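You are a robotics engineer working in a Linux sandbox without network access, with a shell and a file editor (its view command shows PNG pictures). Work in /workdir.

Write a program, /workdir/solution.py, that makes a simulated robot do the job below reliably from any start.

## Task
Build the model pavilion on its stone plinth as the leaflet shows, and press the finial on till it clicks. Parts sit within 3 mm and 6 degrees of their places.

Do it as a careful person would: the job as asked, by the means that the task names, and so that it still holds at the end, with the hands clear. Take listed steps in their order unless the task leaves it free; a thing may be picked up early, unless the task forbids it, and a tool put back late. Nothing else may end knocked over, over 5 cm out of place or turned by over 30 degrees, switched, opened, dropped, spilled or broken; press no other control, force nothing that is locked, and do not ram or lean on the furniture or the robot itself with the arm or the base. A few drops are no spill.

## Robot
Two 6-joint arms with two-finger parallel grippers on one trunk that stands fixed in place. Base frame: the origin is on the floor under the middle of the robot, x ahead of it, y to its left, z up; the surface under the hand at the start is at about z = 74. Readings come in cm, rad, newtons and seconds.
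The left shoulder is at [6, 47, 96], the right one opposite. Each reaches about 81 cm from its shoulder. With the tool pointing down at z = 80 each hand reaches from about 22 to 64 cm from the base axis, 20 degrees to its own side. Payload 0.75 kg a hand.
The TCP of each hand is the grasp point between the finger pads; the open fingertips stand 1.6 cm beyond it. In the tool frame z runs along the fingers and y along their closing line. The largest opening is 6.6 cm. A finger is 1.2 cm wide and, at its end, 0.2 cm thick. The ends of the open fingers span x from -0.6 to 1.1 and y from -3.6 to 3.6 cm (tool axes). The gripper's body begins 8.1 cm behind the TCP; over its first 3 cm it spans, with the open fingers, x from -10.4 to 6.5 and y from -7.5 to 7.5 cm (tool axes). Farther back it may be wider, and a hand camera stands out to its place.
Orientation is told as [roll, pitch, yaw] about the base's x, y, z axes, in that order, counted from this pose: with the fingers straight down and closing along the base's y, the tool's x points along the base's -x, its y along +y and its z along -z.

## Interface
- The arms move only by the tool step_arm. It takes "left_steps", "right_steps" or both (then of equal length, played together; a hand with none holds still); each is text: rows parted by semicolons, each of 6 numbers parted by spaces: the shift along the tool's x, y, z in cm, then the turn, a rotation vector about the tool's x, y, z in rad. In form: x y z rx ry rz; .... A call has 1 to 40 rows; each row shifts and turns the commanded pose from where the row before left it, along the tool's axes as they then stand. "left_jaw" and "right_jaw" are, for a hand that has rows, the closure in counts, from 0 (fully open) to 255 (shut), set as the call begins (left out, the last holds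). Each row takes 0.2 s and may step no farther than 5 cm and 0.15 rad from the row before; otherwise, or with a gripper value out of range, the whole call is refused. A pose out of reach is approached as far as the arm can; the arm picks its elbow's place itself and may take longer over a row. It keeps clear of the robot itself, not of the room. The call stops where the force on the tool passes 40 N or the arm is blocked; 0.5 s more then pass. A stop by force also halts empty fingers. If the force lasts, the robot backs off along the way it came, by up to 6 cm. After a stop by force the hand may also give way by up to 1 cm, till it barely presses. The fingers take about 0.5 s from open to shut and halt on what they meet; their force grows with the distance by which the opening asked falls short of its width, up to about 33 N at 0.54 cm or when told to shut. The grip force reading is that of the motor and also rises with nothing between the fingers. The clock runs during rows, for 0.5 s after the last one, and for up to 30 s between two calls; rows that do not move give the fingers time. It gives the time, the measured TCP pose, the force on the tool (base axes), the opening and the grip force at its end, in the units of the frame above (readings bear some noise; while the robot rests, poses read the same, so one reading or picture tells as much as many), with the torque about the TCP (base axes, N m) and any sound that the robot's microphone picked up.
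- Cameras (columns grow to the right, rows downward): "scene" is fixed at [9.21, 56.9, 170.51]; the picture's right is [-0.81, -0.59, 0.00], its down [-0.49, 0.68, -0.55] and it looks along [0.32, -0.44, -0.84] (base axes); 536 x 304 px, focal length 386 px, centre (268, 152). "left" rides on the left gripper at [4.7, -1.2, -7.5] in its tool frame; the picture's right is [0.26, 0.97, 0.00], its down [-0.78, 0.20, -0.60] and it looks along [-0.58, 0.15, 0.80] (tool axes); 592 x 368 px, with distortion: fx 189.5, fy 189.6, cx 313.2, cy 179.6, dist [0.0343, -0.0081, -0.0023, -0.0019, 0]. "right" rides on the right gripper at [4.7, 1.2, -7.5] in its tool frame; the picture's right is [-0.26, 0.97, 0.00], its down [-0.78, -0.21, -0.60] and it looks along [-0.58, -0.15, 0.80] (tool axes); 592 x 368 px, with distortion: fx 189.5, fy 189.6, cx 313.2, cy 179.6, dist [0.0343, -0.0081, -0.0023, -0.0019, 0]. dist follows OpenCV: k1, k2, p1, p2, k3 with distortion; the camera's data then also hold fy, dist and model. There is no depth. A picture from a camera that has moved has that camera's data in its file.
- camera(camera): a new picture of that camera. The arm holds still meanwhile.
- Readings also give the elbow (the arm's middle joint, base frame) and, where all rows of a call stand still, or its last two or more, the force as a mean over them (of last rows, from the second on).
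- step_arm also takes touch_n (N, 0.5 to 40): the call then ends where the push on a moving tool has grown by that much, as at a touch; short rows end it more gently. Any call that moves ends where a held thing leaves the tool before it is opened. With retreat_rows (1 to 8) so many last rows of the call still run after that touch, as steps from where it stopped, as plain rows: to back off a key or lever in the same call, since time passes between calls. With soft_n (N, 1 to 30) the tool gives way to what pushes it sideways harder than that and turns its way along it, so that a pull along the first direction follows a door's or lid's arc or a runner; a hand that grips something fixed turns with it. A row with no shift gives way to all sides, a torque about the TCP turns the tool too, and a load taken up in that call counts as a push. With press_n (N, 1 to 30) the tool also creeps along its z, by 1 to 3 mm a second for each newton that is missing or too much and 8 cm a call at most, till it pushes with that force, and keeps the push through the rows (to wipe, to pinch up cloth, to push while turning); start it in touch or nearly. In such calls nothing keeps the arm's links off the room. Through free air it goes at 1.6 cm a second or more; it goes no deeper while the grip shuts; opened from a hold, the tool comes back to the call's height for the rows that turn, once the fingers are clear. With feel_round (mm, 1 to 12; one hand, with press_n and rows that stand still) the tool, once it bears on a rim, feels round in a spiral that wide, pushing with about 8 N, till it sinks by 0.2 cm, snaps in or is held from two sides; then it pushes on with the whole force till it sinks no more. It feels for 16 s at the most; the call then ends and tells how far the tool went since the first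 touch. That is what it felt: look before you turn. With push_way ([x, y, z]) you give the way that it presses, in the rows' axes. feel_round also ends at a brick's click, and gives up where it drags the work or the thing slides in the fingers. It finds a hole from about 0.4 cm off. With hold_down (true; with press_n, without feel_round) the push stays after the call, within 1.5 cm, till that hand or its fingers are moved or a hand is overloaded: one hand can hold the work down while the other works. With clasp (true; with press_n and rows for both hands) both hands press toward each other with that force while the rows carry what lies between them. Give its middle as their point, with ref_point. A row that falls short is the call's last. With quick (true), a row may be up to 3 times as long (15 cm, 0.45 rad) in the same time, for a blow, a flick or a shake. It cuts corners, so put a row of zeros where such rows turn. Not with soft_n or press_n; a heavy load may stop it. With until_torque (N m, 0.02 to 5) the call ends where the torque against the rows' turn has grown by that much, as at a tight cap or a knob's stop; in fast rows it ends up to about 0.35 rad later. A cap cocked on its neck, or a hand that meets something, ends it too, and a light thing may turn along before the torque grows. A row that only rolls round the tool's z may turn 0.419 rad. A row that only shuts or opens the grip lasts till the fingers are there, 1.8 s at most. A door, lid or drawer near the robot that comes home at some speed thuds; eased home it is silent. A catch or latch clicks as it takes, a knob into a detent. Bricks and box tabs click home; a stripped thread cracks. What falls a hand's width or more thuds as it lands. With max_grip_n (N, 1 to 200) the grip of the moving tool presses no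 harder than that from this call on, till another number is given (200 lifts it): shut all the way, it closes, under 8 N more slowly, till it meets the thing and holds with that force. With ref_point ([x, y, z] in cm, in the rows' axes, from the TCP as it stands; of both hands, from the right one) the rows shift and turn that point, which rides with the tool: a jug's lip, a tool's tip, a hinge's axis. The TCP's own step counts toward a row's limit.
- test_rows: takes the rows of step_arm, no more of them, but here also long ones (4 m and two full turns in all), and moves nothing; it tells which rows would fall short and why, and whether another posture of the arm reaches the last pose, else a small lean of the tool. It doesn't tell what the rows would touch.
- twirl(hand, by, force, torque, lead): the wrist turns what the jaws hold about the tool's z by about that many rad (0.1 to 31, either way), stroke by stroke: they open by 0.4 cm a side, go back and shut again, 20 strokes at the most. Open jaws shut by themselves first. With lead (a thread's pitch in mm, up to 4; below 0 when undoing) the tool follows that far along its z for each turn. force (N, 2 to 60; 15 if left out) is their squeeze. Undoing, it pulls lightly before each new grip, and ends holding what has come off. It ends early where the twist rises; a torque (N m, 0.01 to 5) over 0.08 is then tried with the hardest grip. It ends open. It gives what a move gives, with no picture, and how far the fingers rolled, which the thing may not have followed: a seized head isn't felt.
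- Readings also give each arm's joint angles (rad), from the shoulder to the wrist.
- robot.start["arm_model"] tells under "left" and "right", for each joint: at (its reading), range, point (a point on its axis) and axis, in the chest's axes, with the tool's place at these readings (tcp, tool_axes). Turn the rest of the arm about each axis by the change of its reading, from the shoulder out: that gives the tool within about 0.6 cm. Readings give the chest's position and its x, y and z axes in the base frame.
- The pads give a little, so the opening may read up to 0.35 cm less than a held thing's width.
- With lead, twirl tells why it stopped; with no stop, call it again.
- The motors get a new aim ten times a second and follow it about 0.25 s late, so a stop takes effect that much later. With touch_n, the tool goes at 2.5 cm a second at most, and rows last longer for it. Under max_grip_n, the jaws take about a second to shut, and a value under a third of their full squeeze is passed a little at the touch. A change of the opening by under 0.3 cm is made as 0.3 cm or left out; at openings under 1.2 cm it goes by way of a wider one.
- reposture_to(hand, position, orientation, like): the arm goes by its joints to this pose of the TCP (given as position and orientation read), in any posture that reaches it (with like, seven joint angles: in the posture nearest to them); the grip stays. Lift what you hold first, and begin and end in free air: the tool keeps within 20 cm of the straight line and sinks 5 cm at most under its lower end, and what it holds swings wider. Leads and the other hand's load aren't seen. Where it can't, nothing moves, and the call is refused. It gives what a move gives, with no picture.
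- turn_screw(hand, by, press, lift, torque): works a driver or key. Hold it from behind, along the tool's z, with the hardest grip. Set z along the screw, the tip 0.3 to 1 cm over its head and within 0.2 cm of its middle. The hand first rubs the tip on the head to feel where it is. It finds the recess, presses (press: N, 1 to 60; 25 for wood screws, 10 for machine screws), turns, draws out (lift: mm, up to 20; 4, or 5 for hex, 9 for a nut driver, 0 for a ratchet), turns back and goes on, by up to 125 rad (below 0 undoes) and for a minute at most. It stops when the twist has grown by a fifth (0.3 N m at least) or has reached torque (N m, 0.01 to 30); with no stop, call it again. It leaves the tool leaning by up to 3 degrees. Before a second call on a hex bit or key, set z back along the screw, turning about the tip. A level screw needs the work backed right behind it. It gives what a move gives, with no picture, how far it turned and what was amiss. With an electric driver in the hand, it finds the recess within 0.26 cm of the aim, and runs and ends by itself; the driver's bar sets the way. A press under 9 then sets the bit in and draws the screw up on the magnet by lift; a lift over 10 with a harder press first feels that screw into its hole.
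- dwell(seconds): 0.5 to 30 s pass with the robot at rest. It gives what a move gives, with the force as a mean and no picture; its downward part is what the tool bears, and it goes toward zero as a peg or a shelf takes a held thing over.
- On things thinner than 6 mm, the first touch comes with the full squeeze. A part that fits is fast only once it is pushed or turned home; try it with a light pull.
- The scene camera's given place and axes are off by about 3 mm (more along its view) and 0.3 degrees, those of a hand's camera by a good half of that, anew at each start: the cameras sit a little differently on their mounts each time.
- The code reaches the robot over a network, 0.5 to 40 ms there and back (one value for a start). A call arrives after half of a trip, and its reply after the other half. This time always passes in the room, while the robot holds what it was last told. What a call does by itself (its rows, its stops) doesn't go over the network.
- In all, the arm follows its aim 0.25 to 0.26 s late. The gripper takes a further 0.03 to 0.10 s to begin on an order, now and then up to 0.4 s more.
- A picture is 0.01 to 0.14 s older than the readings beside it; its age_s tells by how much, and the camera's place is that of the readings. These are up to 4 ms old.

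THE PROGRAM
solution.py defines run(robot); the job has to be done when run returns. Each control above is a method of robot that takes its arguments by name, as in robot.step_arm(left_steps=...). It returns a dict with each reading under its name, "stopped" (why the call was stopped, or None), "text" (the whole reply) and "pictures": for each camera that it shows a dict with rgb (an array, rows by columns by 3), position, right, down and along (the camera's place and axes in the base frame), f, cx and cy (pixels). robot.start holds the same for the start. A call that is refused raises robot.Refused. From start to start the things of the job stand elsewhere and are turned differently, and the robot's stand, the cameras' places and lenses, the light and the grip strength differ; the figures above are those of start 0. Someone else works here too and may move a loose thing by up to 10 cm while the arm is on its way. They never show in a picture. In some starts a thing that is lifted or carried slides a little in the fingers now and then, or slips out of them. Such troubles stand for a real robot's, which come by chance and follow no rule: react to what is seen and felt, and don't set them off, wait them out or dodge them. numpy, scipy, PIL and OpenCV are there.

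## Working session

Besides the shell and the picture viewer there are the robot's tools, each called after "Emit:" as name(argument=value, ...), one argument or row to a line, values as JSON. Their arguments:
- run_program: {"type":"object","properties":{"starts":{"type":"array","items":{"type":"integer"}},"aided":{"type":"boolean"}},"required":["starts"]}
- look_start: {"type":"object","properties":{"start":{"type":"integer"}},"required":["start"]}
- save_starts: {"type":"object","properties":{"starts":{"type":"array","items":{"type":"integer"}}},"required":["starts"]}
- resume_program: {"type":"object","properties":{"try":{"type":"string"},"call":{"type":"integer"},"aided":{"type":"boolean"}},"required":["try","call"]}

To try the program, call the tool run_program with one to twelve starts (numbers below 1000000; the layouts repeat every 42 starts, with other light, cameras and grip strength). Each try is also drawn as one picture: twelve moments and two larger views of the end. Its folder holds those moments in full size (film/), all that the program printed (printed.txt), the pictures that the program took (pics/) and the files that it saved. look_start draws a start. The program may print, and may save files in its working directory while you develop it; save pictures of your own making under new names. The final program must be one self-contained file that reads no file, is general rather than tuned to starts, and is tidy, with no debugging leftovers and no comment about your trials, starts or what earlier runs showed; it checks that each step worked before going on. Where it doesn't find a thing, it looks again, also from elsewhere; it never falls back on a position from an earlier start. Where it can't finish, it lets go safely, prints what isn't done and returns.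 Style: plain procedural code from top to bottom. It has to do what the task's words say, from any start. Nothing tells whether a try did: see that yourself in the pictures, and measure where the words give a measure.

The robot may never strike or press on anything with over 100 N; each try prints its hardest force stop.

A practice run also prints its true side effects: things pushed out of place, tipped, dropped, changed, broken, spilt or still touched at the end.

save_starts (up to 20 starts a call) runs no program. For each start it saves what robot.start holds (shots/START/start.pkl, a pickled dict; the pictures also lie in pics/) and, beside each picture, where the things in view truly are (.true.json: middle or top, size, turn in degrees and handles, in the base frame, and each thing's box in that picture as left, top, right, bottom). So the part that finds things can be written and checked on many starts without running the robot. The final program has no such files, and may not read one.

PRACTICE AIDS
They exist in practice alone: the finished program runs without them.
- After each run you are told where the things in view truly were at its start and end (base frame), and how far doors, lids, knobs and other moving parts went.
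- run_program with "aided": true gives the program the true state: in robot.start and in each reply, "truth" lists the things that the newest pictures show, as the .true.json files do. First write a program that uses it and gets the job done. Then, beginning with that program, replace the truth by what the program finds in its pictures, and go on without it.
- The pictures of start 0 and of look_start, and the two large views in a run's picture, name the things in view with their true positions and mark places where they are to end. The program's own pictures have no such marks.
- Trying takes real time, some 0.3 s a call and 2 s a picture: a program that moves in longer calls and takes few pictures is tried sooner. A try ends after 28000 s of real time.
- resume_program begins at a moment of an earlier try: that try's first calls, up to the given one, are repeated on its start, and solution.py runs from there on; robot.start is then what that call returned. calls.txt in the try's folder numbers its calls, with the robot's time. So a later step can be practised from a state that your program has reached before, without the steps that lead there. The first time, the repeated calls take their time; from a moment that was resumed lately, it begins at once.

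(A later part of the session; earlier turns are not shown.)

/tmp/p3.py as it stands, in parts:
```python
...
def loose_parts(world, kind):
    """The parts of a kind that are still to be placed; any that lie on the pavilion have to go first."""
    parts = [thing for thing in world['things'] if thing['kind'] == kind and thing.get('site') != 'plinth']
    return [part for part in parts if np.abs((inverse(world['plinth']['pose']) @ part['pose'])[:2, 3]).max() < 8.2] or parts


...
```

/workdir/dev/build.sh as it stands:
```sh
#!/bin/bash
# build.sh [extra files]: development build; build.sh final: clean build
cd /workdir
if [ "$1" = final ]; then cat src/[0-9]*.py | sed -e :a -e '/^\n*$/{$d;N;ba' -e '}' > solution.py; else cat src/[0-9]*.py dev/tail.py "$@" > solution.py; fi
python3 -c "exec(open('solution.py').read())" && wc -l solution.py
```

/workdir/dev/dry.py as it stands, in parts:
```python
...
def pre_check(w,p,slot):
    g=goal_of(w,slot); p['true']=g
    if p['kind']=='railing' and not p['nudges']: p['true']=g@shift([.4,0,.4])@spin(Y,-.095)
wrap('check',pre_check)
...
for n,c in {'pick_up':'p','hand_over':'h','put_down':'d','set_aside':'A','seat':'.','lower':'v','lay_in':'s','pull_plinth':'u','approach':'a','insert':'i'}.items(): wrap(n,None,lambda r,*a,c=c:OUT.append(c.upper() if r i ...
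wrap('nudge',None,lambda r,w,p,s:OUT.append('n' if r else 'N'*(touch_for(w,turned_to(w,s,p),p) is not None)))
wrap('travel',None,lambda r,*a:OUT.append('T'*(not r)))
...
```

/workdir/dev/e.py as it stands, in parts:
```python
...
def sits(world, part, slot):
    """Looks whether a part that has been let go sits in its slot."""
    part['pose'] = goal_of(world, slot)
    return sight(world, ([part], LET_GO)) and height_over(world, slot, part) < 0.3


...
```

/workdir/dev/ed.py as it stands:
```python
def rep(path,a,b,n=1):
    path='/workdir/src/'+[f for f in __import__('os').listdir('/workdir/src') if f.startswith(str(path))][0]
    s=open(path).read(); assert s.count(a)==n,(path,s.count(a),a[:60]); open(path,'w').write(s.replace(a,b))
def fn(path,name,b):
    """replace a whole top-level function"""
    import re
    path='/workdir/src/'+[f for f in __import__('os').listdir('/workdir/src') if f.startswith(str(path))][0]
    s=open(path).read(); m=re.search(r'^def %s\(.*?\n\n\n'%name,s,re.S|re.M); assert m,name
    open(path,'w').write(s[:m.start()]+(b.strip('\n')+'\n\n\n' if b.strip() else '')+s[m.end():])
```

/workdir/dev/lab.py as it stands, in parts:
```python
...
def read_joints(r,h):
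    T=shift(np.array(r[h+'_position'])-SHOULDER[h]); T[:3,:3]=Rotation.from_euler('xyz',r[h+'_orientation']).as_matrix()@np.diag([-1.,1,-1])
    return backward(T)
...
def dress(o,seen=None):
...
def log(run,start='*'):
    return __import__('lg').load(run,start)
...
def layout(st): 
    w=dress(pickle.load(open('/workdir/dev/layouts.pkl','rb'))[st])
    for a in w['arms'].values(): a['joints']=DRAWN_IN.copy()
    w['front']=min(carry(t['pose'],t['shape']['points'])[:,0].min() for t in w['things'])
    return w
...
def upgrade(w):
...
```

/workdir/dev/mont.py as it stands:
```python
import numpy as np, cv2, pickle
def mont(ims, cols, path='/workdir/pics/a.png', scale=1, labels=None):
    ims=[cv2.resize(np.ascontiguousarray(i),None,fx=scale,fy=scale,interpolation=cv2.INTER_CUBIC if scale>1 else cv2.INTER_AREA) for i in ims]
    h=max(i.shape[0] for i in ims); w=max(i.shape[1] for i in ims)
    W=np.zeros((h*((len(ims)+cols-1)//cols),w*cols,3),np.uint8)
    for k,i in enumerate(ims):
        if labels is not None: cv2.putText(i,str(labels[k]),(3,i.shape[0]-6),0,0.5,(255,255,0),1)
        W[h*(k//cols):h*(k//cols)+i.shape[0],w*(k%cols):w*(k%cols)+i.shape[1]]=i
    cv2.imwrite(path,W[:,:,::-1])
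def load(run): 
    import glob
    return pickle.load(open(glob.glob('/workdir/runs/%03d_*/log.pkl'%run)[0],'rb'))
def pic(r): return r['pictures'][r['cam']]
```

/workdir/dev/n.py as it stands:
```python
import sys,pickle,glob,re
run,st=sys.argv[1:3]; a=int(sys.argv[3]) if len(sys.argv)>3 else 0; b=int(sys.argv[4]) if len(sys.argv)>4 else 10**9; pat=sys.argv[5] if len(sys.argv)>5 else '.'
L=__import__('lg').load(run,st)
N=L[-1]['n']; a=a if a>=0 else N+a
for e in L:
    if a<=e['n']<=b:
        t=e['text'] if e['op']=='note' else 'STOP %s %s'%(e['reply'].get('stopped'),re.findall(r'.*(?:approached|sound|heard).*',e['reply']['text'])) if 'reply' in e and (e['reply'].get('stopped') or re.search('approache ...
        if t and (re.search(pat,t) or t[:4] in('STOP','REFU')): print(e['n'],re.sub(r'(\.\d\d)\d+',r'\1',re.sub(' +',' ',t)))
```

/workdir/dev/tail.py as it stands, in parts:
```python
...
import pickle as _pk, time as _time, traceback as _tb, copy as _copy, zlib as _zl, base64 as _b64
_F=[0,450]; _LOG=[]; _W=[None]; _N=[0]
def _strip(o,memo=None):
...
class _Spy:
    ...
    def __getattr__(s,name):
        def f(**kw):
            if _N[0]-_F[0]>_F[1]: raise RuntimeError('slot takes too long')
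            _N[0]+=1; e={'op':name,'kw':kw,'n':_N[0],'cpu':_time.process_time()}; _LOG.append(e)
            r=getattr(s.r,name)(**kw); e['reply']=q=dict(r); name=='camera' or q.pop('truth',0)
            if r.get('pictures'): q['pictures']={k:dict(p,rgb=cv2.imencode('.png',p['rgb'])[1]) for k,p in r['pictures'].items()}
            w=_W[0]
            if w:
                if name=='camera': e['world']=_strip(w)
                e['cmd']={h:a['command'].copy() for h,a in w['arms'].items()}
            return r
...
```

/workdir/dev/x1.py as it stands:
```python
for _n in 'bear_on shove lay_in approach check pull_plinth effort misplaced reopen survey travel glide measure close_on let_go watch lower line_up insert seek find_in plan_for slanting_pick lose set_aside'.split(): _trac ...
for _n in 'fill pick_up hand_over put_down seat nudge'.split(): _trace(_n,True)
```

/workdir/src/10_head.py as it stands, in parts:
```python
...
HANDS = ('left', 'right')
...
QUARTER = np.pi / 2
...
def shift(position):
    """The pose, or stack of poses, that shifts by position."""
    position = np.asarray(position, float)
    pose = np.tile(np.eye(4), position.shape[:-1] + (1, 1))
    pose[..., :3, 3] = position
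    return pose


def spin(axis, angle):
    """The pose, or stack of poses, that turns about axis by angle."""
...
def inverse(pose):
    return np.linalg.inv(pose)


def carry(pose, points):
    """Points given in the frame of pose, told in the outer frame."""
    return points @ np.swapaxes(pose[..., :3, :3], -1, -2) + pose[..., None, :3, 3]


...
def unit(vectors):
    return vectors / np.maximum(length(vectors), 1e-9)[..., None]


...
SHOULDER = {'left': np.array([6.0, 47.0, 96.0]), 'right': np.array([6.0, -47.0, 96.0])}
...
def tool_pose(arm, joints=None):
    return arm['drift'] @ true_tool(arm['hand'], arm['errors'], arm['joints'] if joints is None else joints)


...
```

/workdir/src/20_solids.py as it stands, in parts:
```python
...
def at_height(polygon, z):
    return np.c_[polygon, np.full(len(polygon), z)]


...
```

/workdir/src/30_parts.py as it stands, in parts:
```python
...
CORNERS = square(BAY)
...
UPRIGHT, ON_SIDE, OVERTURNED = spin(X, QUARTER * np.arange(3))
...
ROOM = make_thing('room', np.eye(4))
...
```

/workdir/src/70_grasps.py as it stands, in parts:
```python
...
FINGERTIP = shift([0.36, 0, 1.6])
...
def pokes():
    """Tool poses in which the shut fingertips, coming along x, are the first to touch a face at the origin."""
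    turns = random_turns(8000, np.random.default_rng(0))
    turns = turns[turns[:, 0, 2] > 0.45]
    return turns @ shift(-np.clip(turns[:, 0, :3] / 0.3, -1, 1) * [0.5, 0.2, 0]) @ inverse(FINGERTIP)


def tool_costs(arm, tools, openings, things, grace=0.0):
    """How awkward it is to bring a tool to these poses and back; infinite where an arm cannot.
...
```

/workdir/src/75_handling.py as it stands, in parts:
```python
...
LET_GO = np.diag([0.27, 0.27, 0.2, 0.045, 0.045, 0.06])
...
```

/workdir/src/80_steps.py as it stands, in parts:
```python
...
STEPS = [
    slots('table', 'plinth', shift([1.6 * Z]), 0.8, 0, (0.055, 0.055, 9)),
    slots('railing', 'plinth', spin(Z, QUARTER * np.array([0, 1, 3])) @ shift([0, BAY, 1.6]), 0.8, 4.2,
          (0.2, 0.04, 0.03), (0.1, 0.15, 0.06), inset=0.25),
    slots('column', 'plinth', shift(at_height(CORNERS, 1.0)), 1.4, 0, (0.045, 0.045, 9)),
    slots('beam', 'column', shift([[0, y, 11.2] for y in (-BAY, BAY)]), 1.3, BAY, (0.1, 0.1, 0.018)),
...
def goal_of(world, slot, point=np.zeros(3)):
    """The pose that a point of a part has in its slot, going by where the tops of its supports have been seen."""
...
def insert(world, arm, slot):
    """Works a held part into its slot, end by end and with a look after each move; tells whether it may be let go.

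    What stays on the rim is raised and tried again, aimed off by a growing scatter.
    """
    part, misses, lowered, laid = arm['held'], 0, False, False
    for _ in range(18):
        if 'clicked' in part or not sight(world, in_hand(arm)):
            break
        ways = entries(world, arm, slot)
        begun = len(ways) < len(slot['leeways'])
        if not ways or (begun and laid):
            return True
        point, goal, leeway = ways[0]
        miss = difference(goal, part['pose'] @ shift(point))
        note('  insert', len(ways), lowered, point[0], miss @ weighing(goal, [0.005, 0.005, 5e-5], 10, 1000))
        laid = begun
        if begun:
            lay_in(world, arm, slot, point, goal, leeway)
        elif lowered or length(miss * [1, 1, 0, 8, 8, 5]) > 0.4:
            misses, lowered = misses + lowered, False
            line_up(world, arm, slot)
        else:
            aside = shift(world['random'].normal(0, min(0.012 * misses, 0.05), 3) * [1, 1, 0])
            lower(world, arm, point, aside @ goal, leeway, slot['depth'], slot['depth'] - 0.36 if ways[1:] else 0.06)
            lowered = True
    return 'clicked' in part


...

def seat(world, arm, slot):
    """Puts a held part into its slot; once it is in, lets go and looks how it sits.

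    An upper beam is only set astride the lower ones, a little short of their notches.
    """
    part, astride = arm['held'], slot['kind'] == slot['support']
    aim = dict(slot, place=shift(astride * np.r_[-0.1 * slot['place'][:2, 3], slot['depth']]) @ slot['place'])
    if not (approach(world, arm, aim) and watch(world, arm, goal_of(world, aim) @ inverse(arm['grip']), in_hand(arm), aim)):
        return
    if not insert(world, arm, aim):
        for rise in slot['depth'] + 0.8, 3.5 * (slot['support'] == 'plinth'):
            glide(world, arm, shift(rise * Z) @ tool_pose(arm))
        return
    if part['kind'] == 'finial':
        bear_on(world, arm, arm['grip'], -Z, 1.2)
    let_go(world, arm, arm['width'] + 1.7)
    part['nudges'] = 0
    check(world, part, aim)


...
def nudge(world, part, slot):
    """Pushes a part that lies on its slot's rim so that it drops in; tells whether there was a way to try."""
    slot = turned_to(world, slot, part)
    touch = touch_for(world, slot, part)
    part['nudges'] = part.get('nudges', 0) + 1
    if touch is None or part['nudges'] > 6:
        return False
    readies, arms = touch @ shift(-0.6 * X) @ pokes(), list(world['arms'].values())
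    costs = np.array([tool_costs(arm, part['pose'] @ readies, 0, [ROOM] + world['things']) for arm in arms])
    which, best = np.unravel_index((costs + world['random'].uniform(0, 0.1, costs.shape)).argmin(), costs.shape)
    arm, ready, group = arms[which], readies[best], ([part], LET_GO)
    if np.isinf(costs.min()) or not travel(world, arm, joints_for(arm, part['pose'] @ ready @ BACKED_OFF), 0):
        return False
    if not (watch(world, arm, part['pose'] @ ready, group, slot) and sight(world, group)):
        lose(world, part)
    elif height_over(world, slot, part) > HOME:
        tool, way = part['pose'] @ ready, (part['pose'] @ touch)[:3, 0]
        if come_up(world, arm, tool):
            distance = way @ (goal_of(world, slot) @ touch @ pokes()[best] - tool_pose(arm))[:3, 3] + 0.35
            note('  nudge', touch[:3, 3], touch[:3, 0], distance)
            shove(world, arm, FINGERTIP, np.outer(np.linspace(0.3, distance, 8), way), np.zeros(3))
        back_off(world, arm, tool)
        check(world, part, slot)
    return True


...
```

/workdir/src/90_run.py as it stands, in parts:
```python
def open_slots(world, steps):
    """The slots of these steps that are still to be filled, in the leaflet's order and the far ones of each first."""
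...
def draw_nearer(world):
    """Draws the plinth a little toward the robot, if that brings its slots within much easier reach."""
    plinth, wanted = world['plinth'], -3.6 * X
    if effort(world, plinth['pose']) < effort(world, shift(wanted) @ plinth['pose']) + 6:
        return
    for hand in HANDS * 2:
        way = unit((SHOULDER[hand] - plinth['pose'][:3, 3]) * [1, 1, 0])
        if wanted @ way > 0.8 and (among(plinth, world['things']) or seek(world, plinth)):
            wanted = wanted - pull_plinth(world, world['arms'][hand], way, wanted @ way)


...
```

```bash
cd /workdir/dev; cat > pk.py <<'EOF'
exec(open('/workdir/dev/lab.py').read())
for st in map(int,sys.argv[1:]):
    w=layout(st); w['plinth']['place']=UPRIGHT; upgrade(w); o=[]; P=w['plinth']
    if st in (9,18,19,21,26): P['pose']=shift(-3.5*X)@P['pose']
    for slot in open_slots(w,STEPS[:5]):
        kind=slot['kind']; goal=goal_of(w,slot); p=loose_parts(w,kind)[0]
        p.update(pose=goal,place=slot['place'],site='plinth')
        if kind in('railing','beam'):
            T=[shift([s*p['shape']['points'][:,0].max(),0,.8])@spin(Z,QUARTER*(1+s)) for s in (1,-1)]
            if slot['support']=='beam':
                s=np.sign((inverse(goal)@P['pose'])[1,3]); T+=[shift([0,.8*s,.8])@spin(Z,-QUARTER*s) for s in (s,-s)]
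            o.append(kind[:2]+' '+'/'.join('%3.1f'%min(tool_costs(a,shift(.7*Z)@goal@t@shift(-.6*X)@pokes(),0,[ROOM]+w['things']).min() for a in w['arms'].values()) for t in T))
    print('%2d'%st,' '.join(o),flush=True)
EOF
(python3 pk.py $(seq 0 19) > /tmp/t1.txt &  python3 pk.py $(seq 20 39) > /tmp/t2.txt; wait); cat /tmp/t1.txt /tmp/t2.txt
```

```text
 0 ra 0.2/1.2 ra 0.2/0.3 ra 0.2/0.3 be 0.1/0.1 be 0.1/0.1 be 0.1/0.7/0.1/0.1 be 0.1/0.1/0.1/0.1
 1 ra 0.2/0.2 ra inf/0.2 ra 0.2/inf be 0.1/0.1 be 0.1/0.1 be 1.4/0.1/0.1/0.1 be inf/0.1/0.2/0.1
 2 ra inf/0.2 ra 0.3/0.5 ra 0.2/inf be 0.1/0.1 be 0.1/0.1 be inf/0.1/0.2/0.1 be inf/0.1/0.2/0.1
 3 ra 0.2/inf ra inf/0.2 ra 0.2/0.3 be 0.1/1.6 be 0.1/0.1 be 0.1/0.1/0.1/0.2 be 0.1/0.1/0.2/0.1
 4 ra 0.2/inf ra 1.1/0.2 ra 1.6/0.2 be 0.1/0.1 be 0.1/0.1 be inf/0.1/0.2/0.1 be 0.9/0.1/0.3/0.1
 5 ra 0.2/0.3 ra inf/0.2 ra 0.3/0.2 be 0.1/0.1 be 0.1/0.1 be 0.1/0.1/0.1/0.1 be 0.1/inf/0.2/0.1
 6 ra 0.3/0.2 ra 0.4/0.2 ra 1.0/0.3 be 0.1/0.1 be 0.1/0.1 be 0.1/0.1/0.1/0.1 be 0.1/0.1/0.1/0.1
 7 ra 0.2/0.6 ra inf/0.2 ra 0.2/inf be 0.1/0.1 be 0.1/0.1 be inf/0.1/0.1/0.1 be inf/0.1/0.2/0.1
 8 ra 0.2/0.2 ra 0.2/0.2 ra inf/0.2 be 0.1/0.1 be 0.1/0.1 be 0.1/0.1/0.1/0.1 be 0.1/0.1/0.2/0.1
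 9 ra 0.4/0.3 ra 0.2/inf ra inf/0.2 be 0.1/0.1 be 0.1/0.1 be inf/0.1/0.2/0.1 be inf/0.1/0.2/0.1
10 ra 0.2/2.1 ra inf/0.2 ra 0.2/inf be 0.1/0.2 be 0.1/0.1 be inf/0.1/0.2/0.2 be inf/0.1/0.3/0.1
11 ra inf/0.3 ra 0.3/inf ra 0.7/0.2 be inf/0.1 be 0.4/0.1 be 1.4/0.1/0.1/1.0 be 0.1/0.1/0.2/0.1
12 ra 0.5/0.3 ra 0.2/inf ra inf/0.2 be 0.1/0.1 be 0.1/0.1 be inf/0.1/0.1/0.1 be inf/0.1/0.3/0.1
13 ra 0.2/inf ra inf/0.5 ra inf/0.2 be 0.2/0.1 be 0.1/0.1 be inf/0.1/0.3/0.1 be inf/0.1/0.4/0.1
14 ra 0.2/0.2 ra 0.3/0.2 ra 0.3/0.2 be 0.1/0.1 be 0.1/0.1 be 0.1/0.1/0.2/0.1 be 0.1/0.1/0.2/0.1
15 ra 0.2/0.2 ra 0.4/inf ra 0.4/0.2 be 0.1/0.1 be 0.2/0.1 be 0.1/0.1/0.1/0.2 be 0.1/0.1/0.2/0.1
16 ra 0.3/1.1 ra inf/0.2 ra 0.3/0.2 be inf/0.1 be inf/0.1 be 0.2/0.1/0.1/inf be 0.1/0.1/inf/0.1
17 ra 0.2/0.4 ra 0.2/inf ra 0.2/0.3 be 0.1/inf be 0.1/inf be 0.1/0.1/0.1/inf be 0.1/0.1/1.6/0.1
18 ra 0.2/inf ra inf/0.2 ra 0.3/0.3 be 0.1/0.2 be 0.1/0.1 be 0.1/inf/0.1/0.1 be 0.1/inf/0.4/0.1
19 ra 0.2/inf ra inf/0.2 ra 0.8/0.2 be inf/0.1 be inf/0.1 be 0.9/0.1/0.1/inf be 0.2/0.1/0.7/0.1
20 ra inf/0.2 ra 0.3/0.2 ra 0.3/inf be 0.1/0.1 be 0.1/0.1 be 0.1/inf/0.1/0.1 be 0.1/inf/0.3/0.1
21 ra 0.2/0.5 ra 0.2/inf ra 0.2/0.2 be 0.1/0.4 be 0.1/inf be 0.1/0.1/0.2/inf be 0.1/0.1/1.5/0.1
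22 ra 0.2/0.9 ra 0.2/0.2 ra 0.3/0.2 be 0.1/0.1 be 0.1/0.1 be 0.1/0.2/0.1/0.1 be 0.1/0.1/0.1/0.1
23 ra 0.2/0.3 ra 0.9/0.2 ra 0.2/0.2 be 0.3/0.1 be inf/0.1 be 0.1/0.1/0.1/1.4 be 0.1/0.1/0.5/0.1
24 ra 0.2/0.2 ra 0.2/inf ra 0.2/0.3 be 0.1/0.2 be 0.1/inf be 0.1/0.1/0.1/0.6 be 0.1/0.1/0.2/0.1
25 ra inf/0.2 ra 0.2/0.3 ra 0.2/0.6 be 0.1/0.1 be 0.1/0.1 be inf/0.1/0.1/0.1 be 0.3/0.1/0.1/0.1
26 ra inf/0.3 ra 0.3/0.9 ra 0.3/0.2 be inf/0.1 be inf/0.1 be 0.1/0.1/0.2/inf be 0.1/0.1/1.3/0.1
27 ra 0.2/0.7 ra 0.3/0.7 ra 0.4/0.3 be 0.1/0.1 be 0.1/0.1 be 0.1/0.1/0.1/0.1 be 0.1/0.1/0.1/0.1
28 ra 0.2/0.2 ra inf/0.2 ra 0.2/0.2 be 0.1/0.1 be 0.2/0.1 be 0.1/0.1/0.1/0.1 be 0.1/0.1/0.2/0.1
29 ra 0.2/0.3 ra inf/0.2 ra 0.2/inf be 0.1/0.1 be 0.1/0.1 be inf/0.1/0.1/0.1 be inf/0.1/0.2/0.1
30 ra 0.6/0.2 ra 0.2/0.3 ra 0.2/0.2 be 0.1/0.1 be 0.1/0.1 be 0.3/0.1/0.1/0.1 be 0.1/0.1/0.1/0.1
31 ra 0.2/inf ra 0.2/0.2 ra 0.6/0.2 be 0.1/0.4 be 0.1/0.1 be 0.1/inf/0.4/0.1 be 0.1/0.1/0.2/0.1
32 ra 0.6/0.2 ra 0.4/0.2 ra 0.3/0.2 be 0.1/0.1 be 0.1/0.1 be 0.1/0.2/0.1/0.1 be 0.1/0.1/0.2/0.1
33 ra 0.2/0.2 ra 0.2/0.2 ra 0.2/inf be 0.1/0.1 be 0.1/0.1 be 0.1/0.1/0.1/0.1 be 0.7/0.1/0.2/0.1
34 ra inf/0.2 ra 0.3/0.2 ra 0.3/inf be 0.1/0.1 be 0.1/0.1 be 0.1/inf/0.1/0.1 be 0.1/inf/0.2/0.1
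35 ra 0.2/0.5 ra inf/0.2 ra 0.2/inf be 0.1/0.1 be 0.1/0.1 be inf/0.1/0.1/0.1 be inf/0.1/0.2/0.1
36 ra 0.2/inf ra 0.2/0.5 ra 0.3/0.2 be 0.1/0.1 be 0.1/0.1 be 0.1/0.1/0.1/0.1 be 0.1/0.1/0.1/0.1
37 ra 0.2/inf ra 0.2/0.3 ra inf/0.2 be 0.1/0.1 be 0.1/0.1 be 0.1/0.1/0.1/0.1 be 0.1/0.1/0.1/0.1
38 ra inf/0.2 ra 0.3/0.2 ra 0.3/inf be 0.1/0.1 be 0.1/0.1 be 0.1/inf/0.2/0.1 be 0.1/inf/0.2/0.1
39 ra inf/0.2 ra 0.2/0.3 ra 0.2/inf be 0.1/0.1 be 0.1/0.1 be inf/0.1/0.1/0.1 be inf/0.1/0.2/0.1
```

```bash
cd /workdir/dev; cat > /tmp/p4.py <<'EOF'
exec(open('/workdir/dev/ed.py').read())
rep(80,'''    """Puts a held part into its slot; once it is in, lets go and looks how it sits.

    An upper beam is only set astride the lower ones, a little short of their notches.
    """
    part, astride = arm['held'], slot['kind'] == slot['support']
    aim = dict(slot, place=shift(astride * np.r_[-0.1 * slot['place'][:2, 3], slot['depth']]) @ slot['place'])
''','''    """Puts a held part into its slot; once it is in, lets go and looks how it sits."""
    part, aim = arm['held'], astride(world, slot) if slot['kind'] == slot['support'] else slot
''')
rep(80,'''def seat(world, arm, slot):''','''def astride(world, slot):
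    """Where an upper beam is set down first: beside the lower ones' notches, on the side that is easier to push."""
    def push_cost(side):
        return poke_costs(world, shift(slot['depth'] * Z) @ goal_of(world, slot) @ flank(0, side)).min()

    return dict(slot, place=shift(slot['depth'] * Z) @ slot['place'] @ shift(0.55 * min(1, -1, key=push_cost) * Y))


def seat(world, arm, slot):''')
rep(80,"part, misses, lowered, laid = arm['held'], 0, False, False","part, misses, lowered, laid = arm['held'], 0, False, 0")
rep(80,"(begun and laid):","(begun and laid == 2):")
rep(80,"        laid = begun\n","        laid = laid + 1 if begun else 0\n")
fn(80,'touch_for','''
def poke_costs(world, touch):
    """For each arm and poke: the cost of making ready to push at this pose, along its x."""
    return np.array([tool_costs(world['arms'][hand], touch @ READY @ pokes(), 0, [ROOM] + world['things']) for hand in HANDS])


def flank(along, side):
    """The pose, in a beam's frame, at which it is pushed from one side."""
    return shift([along, 0.8 * side, PUSH_HEIGHT]) @ spin(Z, -QUARTER * side)


def touch_for(world, slot, part):
    """The pose, in its own frame, at which a beam or railing on its slot's rim has to be pushed; None if that cannot help."""
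    if part['kind'] not in ('railing', 'beam') or part['pose'][2, 2] * slot['place'][2, 2] < 0.95:
        return None
    ends = np.outer([1, -1], slot['reach'] * X) + PUSH_HEIGHT * Z
    misses = np.array([(inverse(goal_of(world, slot, end)) @ part['pose'] @ shift(end))[:3, 3] for end in ends])
    heights = np.abs(misses[:, 2]) / slot['depth']
    high, raised = heights.argmax(), heights > 0.5 * heights.max()
    if np.abs(misses).max() > 2 or (heights.min() > 0.7 and slot['kind'] != slot['support']):
        return None
    if part['kind'] == 'railing' or heights[high] > 1.5:
        side = np.sign(ends[high, 0] if part['kind'] == 'railing' else misses[high, 0])
        return shift([side * part['shape']['points'][:, 0].max(), 0, PUSH_HEIGHT]) @ spin(Z, QUARTER * (1 + side))
    return flank(0.5 * ends[raised, 0].mean(), np.sign(misses[raised, 1].mean()))
''')
rep(80,'''def poke_costs(world, touch):''','''READY = shift(-0.6 * X)
PUSH_HEIGHT = 0.8


def poke_costs(world, touch):''')
rep(80,'''    readies, arms = touch @ shift(-0.6 * X) @ pokes(), list(world['arms'].values())
    costs = np.array([tool_costs(arm, part['pose'] @ readies, 0, [ROOM] + world['things']) for arm in arms])
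''','''    costs = poke_costs(world, part['pose'] @ touch)
''')
rep(80,"arms[which], readies[best], ([part], LET_GO)","world['arms'][HANDS[which]], touch @ READY @ pokes()[best], ([part], LET_GO)")
rep(90,"wanted = world['plinth'], -3.6 * X","wanted = world['plinth'], -3.5 * X")
EOF
python3 /tmp/p4.py; sed -i "s/if p\['kind'\]=='railing' and not p\['nudges'\]:/if p['kind']=='railing' and not p['nudges'] and w['random'].uniform()<.5:/" dry.py
(timeout 570 python3 dry.py 9 19 21 16 2 > /tmp/t1.txt 2>&1 &  timeout 570 python3 dry.py 18 20 26 17 7 > /tmp/t2.txt 2>&1; wait); cat /tmp/t1.txt /tmp/t2.txt | cut -c1-600
```

```text
9 uuuu ta63:pavi. ra100:pavsi. ra141:pavssi.Npavsi. ra235:pavsi.Npavssi. co323:pavi. co366:pavi. co408:pavi. co450:pavi.k co517: be517:pavi. be560:pavi. be600:phavvsvsi.n be688:pavvsi.n la755:pavi. la793:pavi. sm830:pavi. fi869:pavi. 914 [-3.472 -0.026] 53s
19 uuuu ta63:pdpavi. ra121:pavssi. ra167:pavssi.Npavssi. ra259:pavssi. co304:pavi. co348:pavi. co390:pavi. co431:pavi.k co500: be500:phavi. be556:phavi. be612:phavvsi.n be694:phavvsi.n la780:pavi. la819:pavi. sm857:pavi. fi895:pavi. 940 [-3.484 -0.144] 51s
21 uuu ta49:pavi. ra88:pavsi.n ra150:pavssi.Npavssi.Npavssi.Npavssi. ra329:phavssi.n co412:pavi. co454:pavi. co497:pavi. co540:phavi.k co624: be624:phavi. be680:phavi. be736:pavvsi.n be804:pavvsi.n la868:pavi. la906:pavi. sm944:pavi. fi982:pavi. 1028 [-3.305 -0.005] 56s
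16 uuu ta49:pavi. ra87:phavssi.n ra170:pavsi. ra213:pavssi. co258:pavi. co302:phavi. co360:pavi. co404:pavi.k co470: be470:pavi. be510:phavi. be567:phavvsi.n be648:pavvsi.n la714:pavi. la751:pavi. sm790:pavi. fi829:pavi. 875 [-3.749 -0.096] 56s
2 uuuu ta63:pavi. ra101:pavssi. ra146:pavssi.n ra211:phavssi. co273:pavi. co316:pavi. co359:pavi. co403:pavi.k co470: be470:pavi. be510:phavi. be569:pavvsi.n be634:phavvsi.n la713:pavi. la750:pavi. sm791:pavi. fi830:pavi. 875 [-3.38   0.039] 56s
18 uuuu ta63:pavi. ra101:pavssi. ra146:pavssi. ra192:pavsi.n co254:pavi. co301:pavi. co342:pavi. co384:pavi.k co449: be449:pavi. be490:pavi. be532:pavvsi.n be598:pavvsi.n la663:pavi. la703:pavi. sm741:pavi. fi779:pavi. 831 [-3.5    0.014] 50s
20  ta1:pavi. ra38:pavssi.Npavssi.Npavsi. ra176:pavsi. ra219:phavsi. co278:pavi. co320:paTvi. co366:phavi. co425:pavi.k co495: be495:phavi. be552:pavi. be593:pavvsi.n be657:phavvsi.n la737:pavi. la777:pavi. sm816:pavi. fi854:pavi. 900 [0. 0.] 52s
26 uuuu ta63:pavi. ra101:pavssi.Npavssi.Npavssi. ra237:phavsi.n ra316:pavsi.n co381:pavi. co423:pavi. co468:phavi. co528:pavi.k co594: be594:pavi. be633:phavi. be689:phavvsi.n be771:pavvsi.n la838:pavi. la877:pavi. sm916:pavi. fi956:pavi. 1004 [-3.571  0.115] 57s
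17  ta1:pavi. ra39:pavsi. ra82:phavssi.Npavssi.Npavsi.Npavssi.Npavssi. ra319:pavssi. co366:pavi. co408:phavi. co466:pavi. co507:pavi.k co575: be575:phavi. be633:phavi. be689:pavvsi.n be758:phavvsi.n la844:pavi. la882:pavi. sm921:pavi. fi959:pavi. 1005 [0. 0.] 56s
7  ta1:pavi. ra38:pavsi.n ra102:phavssi. ra165:phavssi.Npavssi.Npavssi. co319:pavi. co365:pavi. co407:pavi. co449:phavi.k co531: be531:phavi. be587:phavi. be643:phavvsi.n be726:phavvsi.n la809:pavi. la847:pavi. sm888:pavi. fi927:pavi. 974 [0. 0.] 61s
```

```bash
cd /workdir/dev; sed -i "s/if _N\[0\]-_F\[0\]>_F\[1\]: raise/if _N[0]-_F[0]>_F[1] or _N[0]>_F[2]: raise/; s/_F=\[0,450\]/_F=[0,550,9999]/" tail.py; echo '_F[2]=400' > x4.py; ./build.sh dev/x1.py dev/x4.py
```

```text
2223 solution.py
```

Emit:
run_program(
  starts=[9,18,19,21],
  aided=true,
)

```text
start 9: the program ran to its end; ended at 553 s after 401 calls; force stops 0; side effects: pv column is still touched; picture: runs/032_start9/film.png
truly, at the start (base frame, cm): 
truly, at the end (base frame, cm): 
RuntimeError('slot takes too long') (2178, 'f')
calls 401 pictures 84 cpu 48 real 527

start 18: the program ran to its end; ended at 595 s after 401 calls; force stops 0; side effects: none; picture: runs/032_start18/film.png
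truly, at the start (base frame, cm): stone plinth middle [55.9, 7.9, 75.2], turned 93.0 degrees; pavilion column middle [40.3, 43.9, 80.2], turned -90.0 degrees; pavilion column middle [40.3, 38.3, 80.2], turned -90.0 degrees; pavilion column middle [34.7, 43.8, 80.2], turned -90.0 degrees; pavilion column middle [34.7, 38.2, 80.2], turned -90.0 degrees; pavilion railing middle [37.6, 33.1, 77.1], turned 0.0 degrees; pavilion railing middle [37.6, 28.6, 77.1], turned 0.0 degrees; pavilion railing middle [37.7, 24.1, 77.1], turned 0.0 degrees; model table middle [49.7, 31.3, 75.9], turned 179.0 degrees; pavilion beam middle [51.0, 46.9, 74.7], turned 93.0 degrees; pavilion beam middle [67.0, 39.4, 74.7], turned 92.0 degrees; pavilion beam middle [56.9, 33.7, 74.7], turned -81.0 degrees; pavilion beam middle [63.0, 34.7, 74.7], turned -94.0 degrees; large pavilion roof middle [54.9, -15.2, 76.6], turned 170.0 degrees; pavilion lantern middle [38.2, 1.3, 75.9], turned 97.0 degrees; small pavilion roof middle [40.2, -36.5, 76.7], turned 122.0 degrees
truly, at the end (base frame, cm): stone plinth middle [58.4, 15.1, 75.2], turned 98.0 degrees; pavilion column middle [40.3, 44.0, 80.2], turned -90.0 degrees; pavilion column middle [40.3, 38.4, 80.2], turned -90.0 degrees; pavilion column middle [34.7, 43.9, 80.2], turned -90.0 degrees; pavilion column middle [34.7, 38.3, 80.2], turned -90.0 degrees; pavilion railing middle [51.8, 14.1, 77.7], turned 98.0 degrees; pavilion railing middle [56.4, 20.4, 77.7], turned 8.0 degrees; pavilion railing middle [58.1, 9.5, 77.7], turned 8.0 degrees; model table middle [57.3, 14.9, 77.5], turned -75.0 degrees; pavilion beam middle [51.0, 46.9, 74.7], turned 93.0 degrees; pavilion beam middle [67.0, 39.4, 74.7], turned 92.0 degrees; pavilion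 beam middle [56.9, 33.7, 74.7], turned -81.0 degrees; pavilion beam middle [63.0, 34.7, 74.7], turned -94.0 degrees; large pavilion roof middle [54.9, -15.2, 76.6], turned 170.0 degrees; pavilion lantern middle [38.2, 1.3, 75.9], turned 97.0 degrees; small pavilion roof middle [40.2, -36.5, 76.7], turned 122.0 degrees
RuntimeError('slot takes too long') (2178, 'f')
calls 401 pictures 90 cpu 47 real 534

start 19: the program ran to its end; ended at 526 s after 401 calls; force stops 0; side effects: none; picture: runs/032_start19/film.png
truly, at the start (base frame, cm): stone plinth middle [58.0, -13.2, 75.2], turned -5.0 degrees; pavilion column middle [40.8, 17.3, 80.2], turned -92.0 degrees; pavilion column middle [40.6, 11.7, 80.2], turned -92.0 degrees; pavilion column middle [35.2, 17.6, 80.2], turned -92.0 degrees; pavilion column middle [35.0, 12.0, 80.2], turned -92.0 degrees; pavilion railing middle [37.6, 6.7, 77.1], turned -2.0 degrees; pavilion railing middle [37.4, 2.2, 77.1], turned -2.0 degrees; pavilion railing middle [37.2, -2.3, 77.1], turned -2.0 degrees; model table middle [67.5, 19.7, 75.9], turned -20.0 degrees; pavilion beam middle [39.7, 26.8, 74.7], turned -19.0 degrees; pavilion beam middle [50.8, 13.9, 74.7], turned -103.0 degrees; pavilion beam middle [56.6, 6.6, 74.7], turned -98.0 degrees; pavilion beam middle [62.6, 15.9, 74.7], turned -89.0 degrees; large pavilion roof middle [56.6, -44.2, 76.6], turned -100.0 degrees; pavilion lantern middle [31.8, -16.6, 75.9], turned -133.0 degrees; small pavilion roof middle [36.5, -41.7, 76.7], turned 36.0 degrees
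truly, at the end (base frame, cm): stone plinth middle [55.6, -14.5, 75.2], turned -8.0 degrees; pavilion column middle [40.8, 17.2, 80.2], turned -92.0 degrees; pavilion column middle [40.6, 11.6, 80.2], turned -92.0 degrees; pavilion column middle [35.2, 17.4, 80.2], turned -92.0 degrees; pavilion column middle [35.0, 11.8, 80.2], turned -92.0 degrees; pavilion railing middle [50.3, -12.7, 77.7], turned 82.0 degrees; pavilion railing middle [56.4, -8.0, 77.7], turned -8.0 degrees; pavilion railing middle [61.2, -14.2, 77.7], turned 82.0 degrees; model table middle [55.7, -13.4, 77.5], turned -161.0 degrees; pavilion beam middle [39.7, 26.8, 74.7], turned -19.0 degrees; pavilion beam middle [50.8, 13.9, 74.7], turned -103.0 degrees; pavilion beam middle [62.6, 15.9, 74.7], turned -89.0 degrees; large pavilion roof middle [56.6, -44.2, 76.6], turned -100.0 degrees; pavilion lantern middle [31.8, -16.6, 75.9], turned -133.0 degrees; small pavilion roof middle [36.5, -41.7, 76.7], turned 36.0 degrees; roof finial middle [40.5, -20.5, 75.1], turned -4.0 degrees
RuntimeError('slot takes too long') (2178, 'f')
calls 401 pictures 86 cpu 44 real 512

start 21: the program ran to its end; ended at 563 s after 401 calls; force stops 0; side effects: pv finial is still touched; picture: runs/032_start21/film.png
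truly, at the start (base frame, cm): 
truly, at the end (base frame, cm): 
RuntimeError('slot takes too long') (2178, 'f')
calls 401 pictures 85 cpu 47 real 566
```

```bash
cd /workdir/dev; python3 s.py 32; for s in 18 19; do python3 n.py 32 $s 60 175 'effort|press|pull|lose|seek|measure|STOP' | cut -c1-130; done
```

```text
9| ta115:_u_upv. ra155:pwss. ra217:pws. ra271:pwss. co323:pv. p
18| ta168:_Luk_u_upv. ra207:pw^w^wss. ra296:pwss. pwss
19| ta132:_u_u_updpv^v. ra219:pwss. ra264:pw^w^wss. pwss
21| ta133:_u_u_upv. ra175:pwss. ra227:phwss.n ra314:pw^wsws. 
67 effort[67] -> 30.32 6.2s
67 effort[67] -> 17.47 3.5s
70 measure[69] -> [0.94 1. ] 0.1s
77  press 4 0.23 [0. 0. 0. 0. 0. 0.]
78  press 7 1.22 [-0.13 -0.17 0.31 -6.74 -6.25 -0.92]
79  press 7 2.70 [ 0.52 0.66 4.10 -23.23 -33.4 -1.29]
83 measure[82] -> [0.02 1. ] 0.3s
83 lose[83] plinth@[52.8 10. 74. ] -> None 0.0s
83 pull_plinth[67] left [-0.79 0.62 0. ] 2.75 -> [-2.21 1.65 0. ] 0.8s
124 seek[83] plinth@[57.5 15.5 74. ] -> True 4.6s
127 measure[126] -> [0.93 1. ] 0.1s
133  press 4 0.03 [0. 0. 0. 0. 0. 0.]
134  press 7 0.11 [-0.16 0.13 0.08 1.89 2.22 3.96]
135  press 10 0.20 [ 0.33 -0.27 -0.26 5.49 -2.32 1.39]
136  press 13 0.38 [ 0.67 -0.55 -0.19 13.91 -3.52 0.61]
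137  press 16 0.71 [ 1.11 -0.91 -0.57 9.99 -1.43 -0.28]
138  press 16 1.04 [ 1.66 -1.36 -1.10 8.57 -7.29 -1.81]
139  press 16 1.34 [ 2.86 -2.34 -2.79 10.24 -5.80 -6.08]
140  press 16 1.54 [ 3.70 -3.04 -3.69 -0.41 -1.39 -6.99]
141  press 19 1.81 [ 3.55 -2.92 -3.46 -2.82 2.09 -9.92]
142  press 19 2.02 [ 2.48 -2.03 -3.58 -2.57 1.67 -2.72]
143  press 22 2.32 [ 2.13 -1.75 -3.64 -1.42 -1.30 -0.75 ]
147 measure[146] -> [0.93 1. ] 0.1s
147 pull_plinth[124] right [-0.63 -0.77 0. ] 2.09 -> [-0.03 -0.09 0. ] 0.2s
150 measure[149] -> [0.92 1. ] 0.1s
156  press 4 0.03 [0. 0. 0. 0. 0. 0.]
157  press 7 0.03 [-0.20 0.17 -0.13 3.17 2.36 -0.05 ]
158  press 10 0.15 [-0.08 0.06 -0.28 4.63 1.98 1.66]
159  press 13 0.42 [-0.07 0.06 -0.38 8.35 -2.91 4.02]
160  press 13 0.64 [ 1.37 -1.13 -0.60 10.19 -9.65 -2.92]
161  press 16 0.88 [ 1.51 -1.25 -1.31 10.00 -1.03 -4.5 ]
162  press 19 1.15 [ 0.98 -0.80 -2.33 2.23 -2.14 -0.32]
163  press 19 1.48 [ 2.26 -1.86 -3.21 2.02 -4.99 -0.09]
164  press 19 1.77 [ 4.30 -3.55 -4.24 6.09 -1.93 -4.61]
168 measure[167] -> [0.93 1. ] 0.1s
168 pull_plinth[147] right [-0.64 -0.77 0. ] 2.00 -> [-0.07 -0.06 0. ] 0.2s
173 measure[172] -> [0.57 1. ] 0.1s
67 effort[67] -> 32.78 5.3s
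67 effort[67] -> 23.18 3.5s
70 measure[69] -> [0.94 1. ] 0.1s
76  press 4 0.12 [0. 0. 0. 0. 0. 0.]
77  press 7 0.11 [ 0.63 0.55 0.08 -7.14 -6.66 8.96]
78  press 10 0.12 [ 0.61 0.54 0.09 0.27 -4.58 2.93]
79  press 13 0.31 [ 0.6 0.53 -0.02 -1.58 -3.40 2.90]
80  press 16 0.63 [-0.25 -0.22 -0.45 -8.42 -7.66 2.37]
81  press 16 0.86 [ -0.85 -0.76 -1.58 -10.89 -12.94 -0.41]
82  press 19 1.47 [-0.93 -0.83 -2.41 -1.16 -1.58 -1.92 ]
83  press 19 2.07 [ -4.35 -3.87 -3.8 -12.25 -10.03 -9.19]
87 measure[86] -> [0.93 1. ] 0.1s
87 pull_plinth[67] left [-0.66 0.75 0. ] 2.32 -> [-0.11 0.14 0. ] 0.4s
92 measure[91] -> [0.97 1. ] 0.1s
98  press 4 0.01 [0. 0. 0. 0. 0. 0.]
99  press 7 0.19 [-0.01 0.02 0. 0.00 0.00 0.01 ]
100  press 10 0.59 [-0.59 0.87 -0.35 5.63 -7.59 2.92]
101  press 10 0.89 [ -0.96 1.42 -0.90 13.54 -14.89 1.96]
102  press 10 1.17 [-0.75 1.11 -2.46 6.52 -5.36 -6.58]
103  press 10 1.33 [-0.41 0.61 -3.17 3.83 -4.31 -3.39]
104  press 13 1.50 [-0.26 0.38 -3.32 -2.63 3.62 -1.11]
105  press 16 1.95 [ 0.05 -0.07 -3.52 -3.28 1.69 2.94]
106  press 16 2.57 [ 0.35 -0.52 -2.95 3.38 -11.65 5.93]
107  press 16 3.12 [ 0.55 -0.81 -2.75 3.95 -10.61 6.36]
111 measure[110] -> [0.97 1. ] 0.1s
111 pull_plinth[87] right [-0.83 -0.56 0. ] 2.89 -> [-2.22 -1.46 0. ] 0.7s
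116 measure[115] -> [0.95 1. ] 0.1s
123  press 4 0.06 [0. 0. 0. 0. 0. 0.]
124  press 7 0.16 [-0.03 -0.03 0.12 -3.63 0.06 1.57]
125  press 10 0.64 [-0.24 -0.20 0.25 -8.22 -9.65 0.69]
126  press 10 1.04 [ -0.51 -0.43 3.37 -18.24 -11.72 -2.62]
127  press 10 1.56 [ 0.35 0.29 1.01 -10.16 -9.68 0.09 ]
128  press 10 2.07 [-2.48 -2.06 -0.88 -4.44 -2.25 0.27 ]
132 measure[131] -> [0.96 1. ] 0.1s
132 pull_plinth[111] left [-0.64 0.77 0. ] 1.76 -> [-0.01 0.11 0. ] 0.5s
135 measure[134] -> [0.89 1. ] 0.0s
140 close_on[135] left table@[67.6 20.1 74. ] 5.40 -> True 0.0s
145 measure[144] -> [0.46 1. ] 0.1s
155 measure[154] -> [0.91 1. ] 0.0s
159 close_on[155] right table@[ 38.1 -10. 74. ] 5.40 -> True 0.0s
164 measure[163] -> [0.8 1. ] 0.0s
170 measure[168] -> [0.86 0.93 0.81] 0.2s
```

```bash
cd /workdir/dev; cat > pl.py <<'EOF'
exec(open('/workdir/dev/lab.py').read())
L=log(int(sys.argv[1]),sys.argv[2]); np.set_printoptions(precision=2)
for e in L:
    m=e['op']=='note' and re.match(r'pull_plinth\[(\d+)\] (\w+)',e['text'])
    if not m: continue
    a,b,h=int(m[1]),e['n'],m[2]; print(e['text'])
    f=[x for x in L if x['op']=='fit' and a<x['n']<=b][0]; w=dress(f['world']); arm=w['arms'][h]; P=w['plinth']['pose']
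    way=unit((SHOULDER[h]-P[:3,3])*[1,1,0]); H=carry(P,at_height(CORNERS,2.4)); H=H[(H@way).argmax()]; B=np.array([way,np.cross(Z,way),Z]); k=0
    for x in L:
        if x['op']=='step_arm' and f['n']+2<x['n']<=b-3:
            T=tool_pose(arm,read_joints(x['reply'],h))@FINGERTIP
            print(' ',x['n'],B@(T[:3,3]-H),'F',(B@x['reply'][h+'_ft_force']).round(),'w',x['reply'][h+'_width'],*(('x',B@T[:3,0],'z',B@T[:3,2]) if not k else ())); k=1
EOF
python3 pl.py 32 19; python3 n.py 32 9 60 175 'pull'; python3 n.py 32 21 60 175 'pull'
```

```text
pull_plinth[67] left [-0.66  0.75  0.  ] 2.32 -> [-0.11  0.14  0.  ] 0.4s
  73 [-0.19 -0.03  0.59] F [17.  1.  2.] w 0.0 x [-0.13 -0.99  0.05] z [-0.61  0.05 -0.79]
  74 [-0.42  0.01 -0.31] F [17.  1.  5.] w 0.0
  75 [-0.34 -0.02 -0.24] F [16.  1.  1.] w 0.0
  76 [-0.22  0.06 -0.24] F [ 8. -1.  1.] w 0.0
  77 [-0.23  0.06 -0.24] F [-14.  -0.   2.] w 0.0
  78 [-0.21  0.06 -0.23] F [-16.  -0.   2.] w 0.0
  79 [-0.03 -0.06 -0.19] F [-14.   1.   2.] w 0.0
  80 [ 0.3  -0.14 -0.08] F [-22.  -1.   4.] w 0.0
  81 [ 0.52 -0.15  0.01] F [-25.  -1.   2.] w 0.0
  82 [ 1.13 -0.61  0.14] F [-6. -1. 10.] w 0.0
  83 [ 1.73 -1.19  0.16] F [-14.  -3.  10.] w 0.0
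  84 [ 1.59 -1.17  0.29] F [ 2. -1.  1.] w 0.0
pull_plinth[87] right [-0.83 -0.56  0.  ] 2.89 -> [-2.22 -1.46  0.  ] 0.7s
  95 [-0.03 -0.    0.53] F [-1.  0.  2.] w 0.0 x [-0.59  0.81  0.01] z [-0.05 -0.03 -1.  ]
  96 [ 0.04 -0.01 -0.56] F [ 1. -0.  4.] w 0.0
  97 [ 0.04 -0.01 -0.56] F [ 4.  0. -0.] w 0.0
  98 [ 0.06 -0.01 -0.56] F [-13.   0.   1.] w 0.0
  99 [ 0.24  0.1  -0.53] F [-11.   1.   1.] w 0.0
  100 [ 0.64  0.16 -0.47] F [-20.   1.   2.] w 0.0
  101 [ 0.94  0.13 -0.32] F [-22.   2.   2.] w 0.0
  102 [ 1.22  0.07 -0.25] F [-22.   1.   1.] w 0.0
  103 [ 1.38  0.04 -0.23] F [-21.   1.   4.] w 0.0
  104 [ 1.55 -0.02 -0.21] F [-18.   1.   5.] w 0.0
  105 [ 2.   -0.07 -0.27] F [-21.   1.   8.] w 0.0
  106 [ 2.62 -0.11 -0.29] F [-24.  -1.   8.] w 0.0
  107 [ 3.17 -0.15 -0.31] F [-23.   0.   8.] w 0.0
  108 [ 3.15 -0.16 -0.31] F [ 5. -0. -0.] w 0.0
pull_plinth[111] left [-0.64  0.77  0.  ] 1.76 -> [-0.01  0.11  0.  ] 0.5s
  119 [-0.2  -0.04  0.74] F [17.  1.  1.] w 0.0 x [ 0.11  0.99 -0.13] z [-0.58 -0.04 -0.81]
  120 [-0.23 -0.25  0.6 ] F [17. -0.  3.] w 0.0
  121 [-0.51 -0.16  0.07] F [9. 0. 4.] w 0.0
  122 [-0.6  -0.13  0.08] F [-12.  -0.   0.] w 0.0
  123 [-0.53 -0.13  0.07] F [-5. -1.  3.] w 0.0
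  124 [-0.44 -0.16  0.06] F [-9. -0.  3.] w 0.0
  125 [ 0.05 -0.19 -0.25] F [-15.  -0.   1.] w 0.0
  126 [ 0.45 -0.08 -0.02] F [-22.   1.   1.] w 0.0
  127 [ 0.96 -0.45  0.17] F [-15.  -0.   4.] w 0.0
  128 [ 1.48 -0.99  0.24] F [-13.  -1.   5.] w 0.0
  129 [ 1.57 -1.07  0.23] F [7. 0. 2.] w 0.0
90 pull_plinth[67] left [-0.72 0.7 0. ] 2.51 -> [-1.57 1.69 0. ] 0.6s
115 pull_plinth[90] right [-0.68 -0.73 0. ] 2.55 -> [-1.49 -1.5 0. ] 0.6s
85 pull_plinth[67] left [-0.62 0.78 0. ] 2.19 -> [-0.21 0.24 0. ] 0.5s
109 pull_plinth[85] right [-0.78 -0.63 0. ] 2.71 -> [-1.35 -1.62 0. ] 0.7s
133 pull_plinth[109] left [-0.6 0.8 0. ] 2.27 -> [-1.2 1.08 0. ] 0.5s
```

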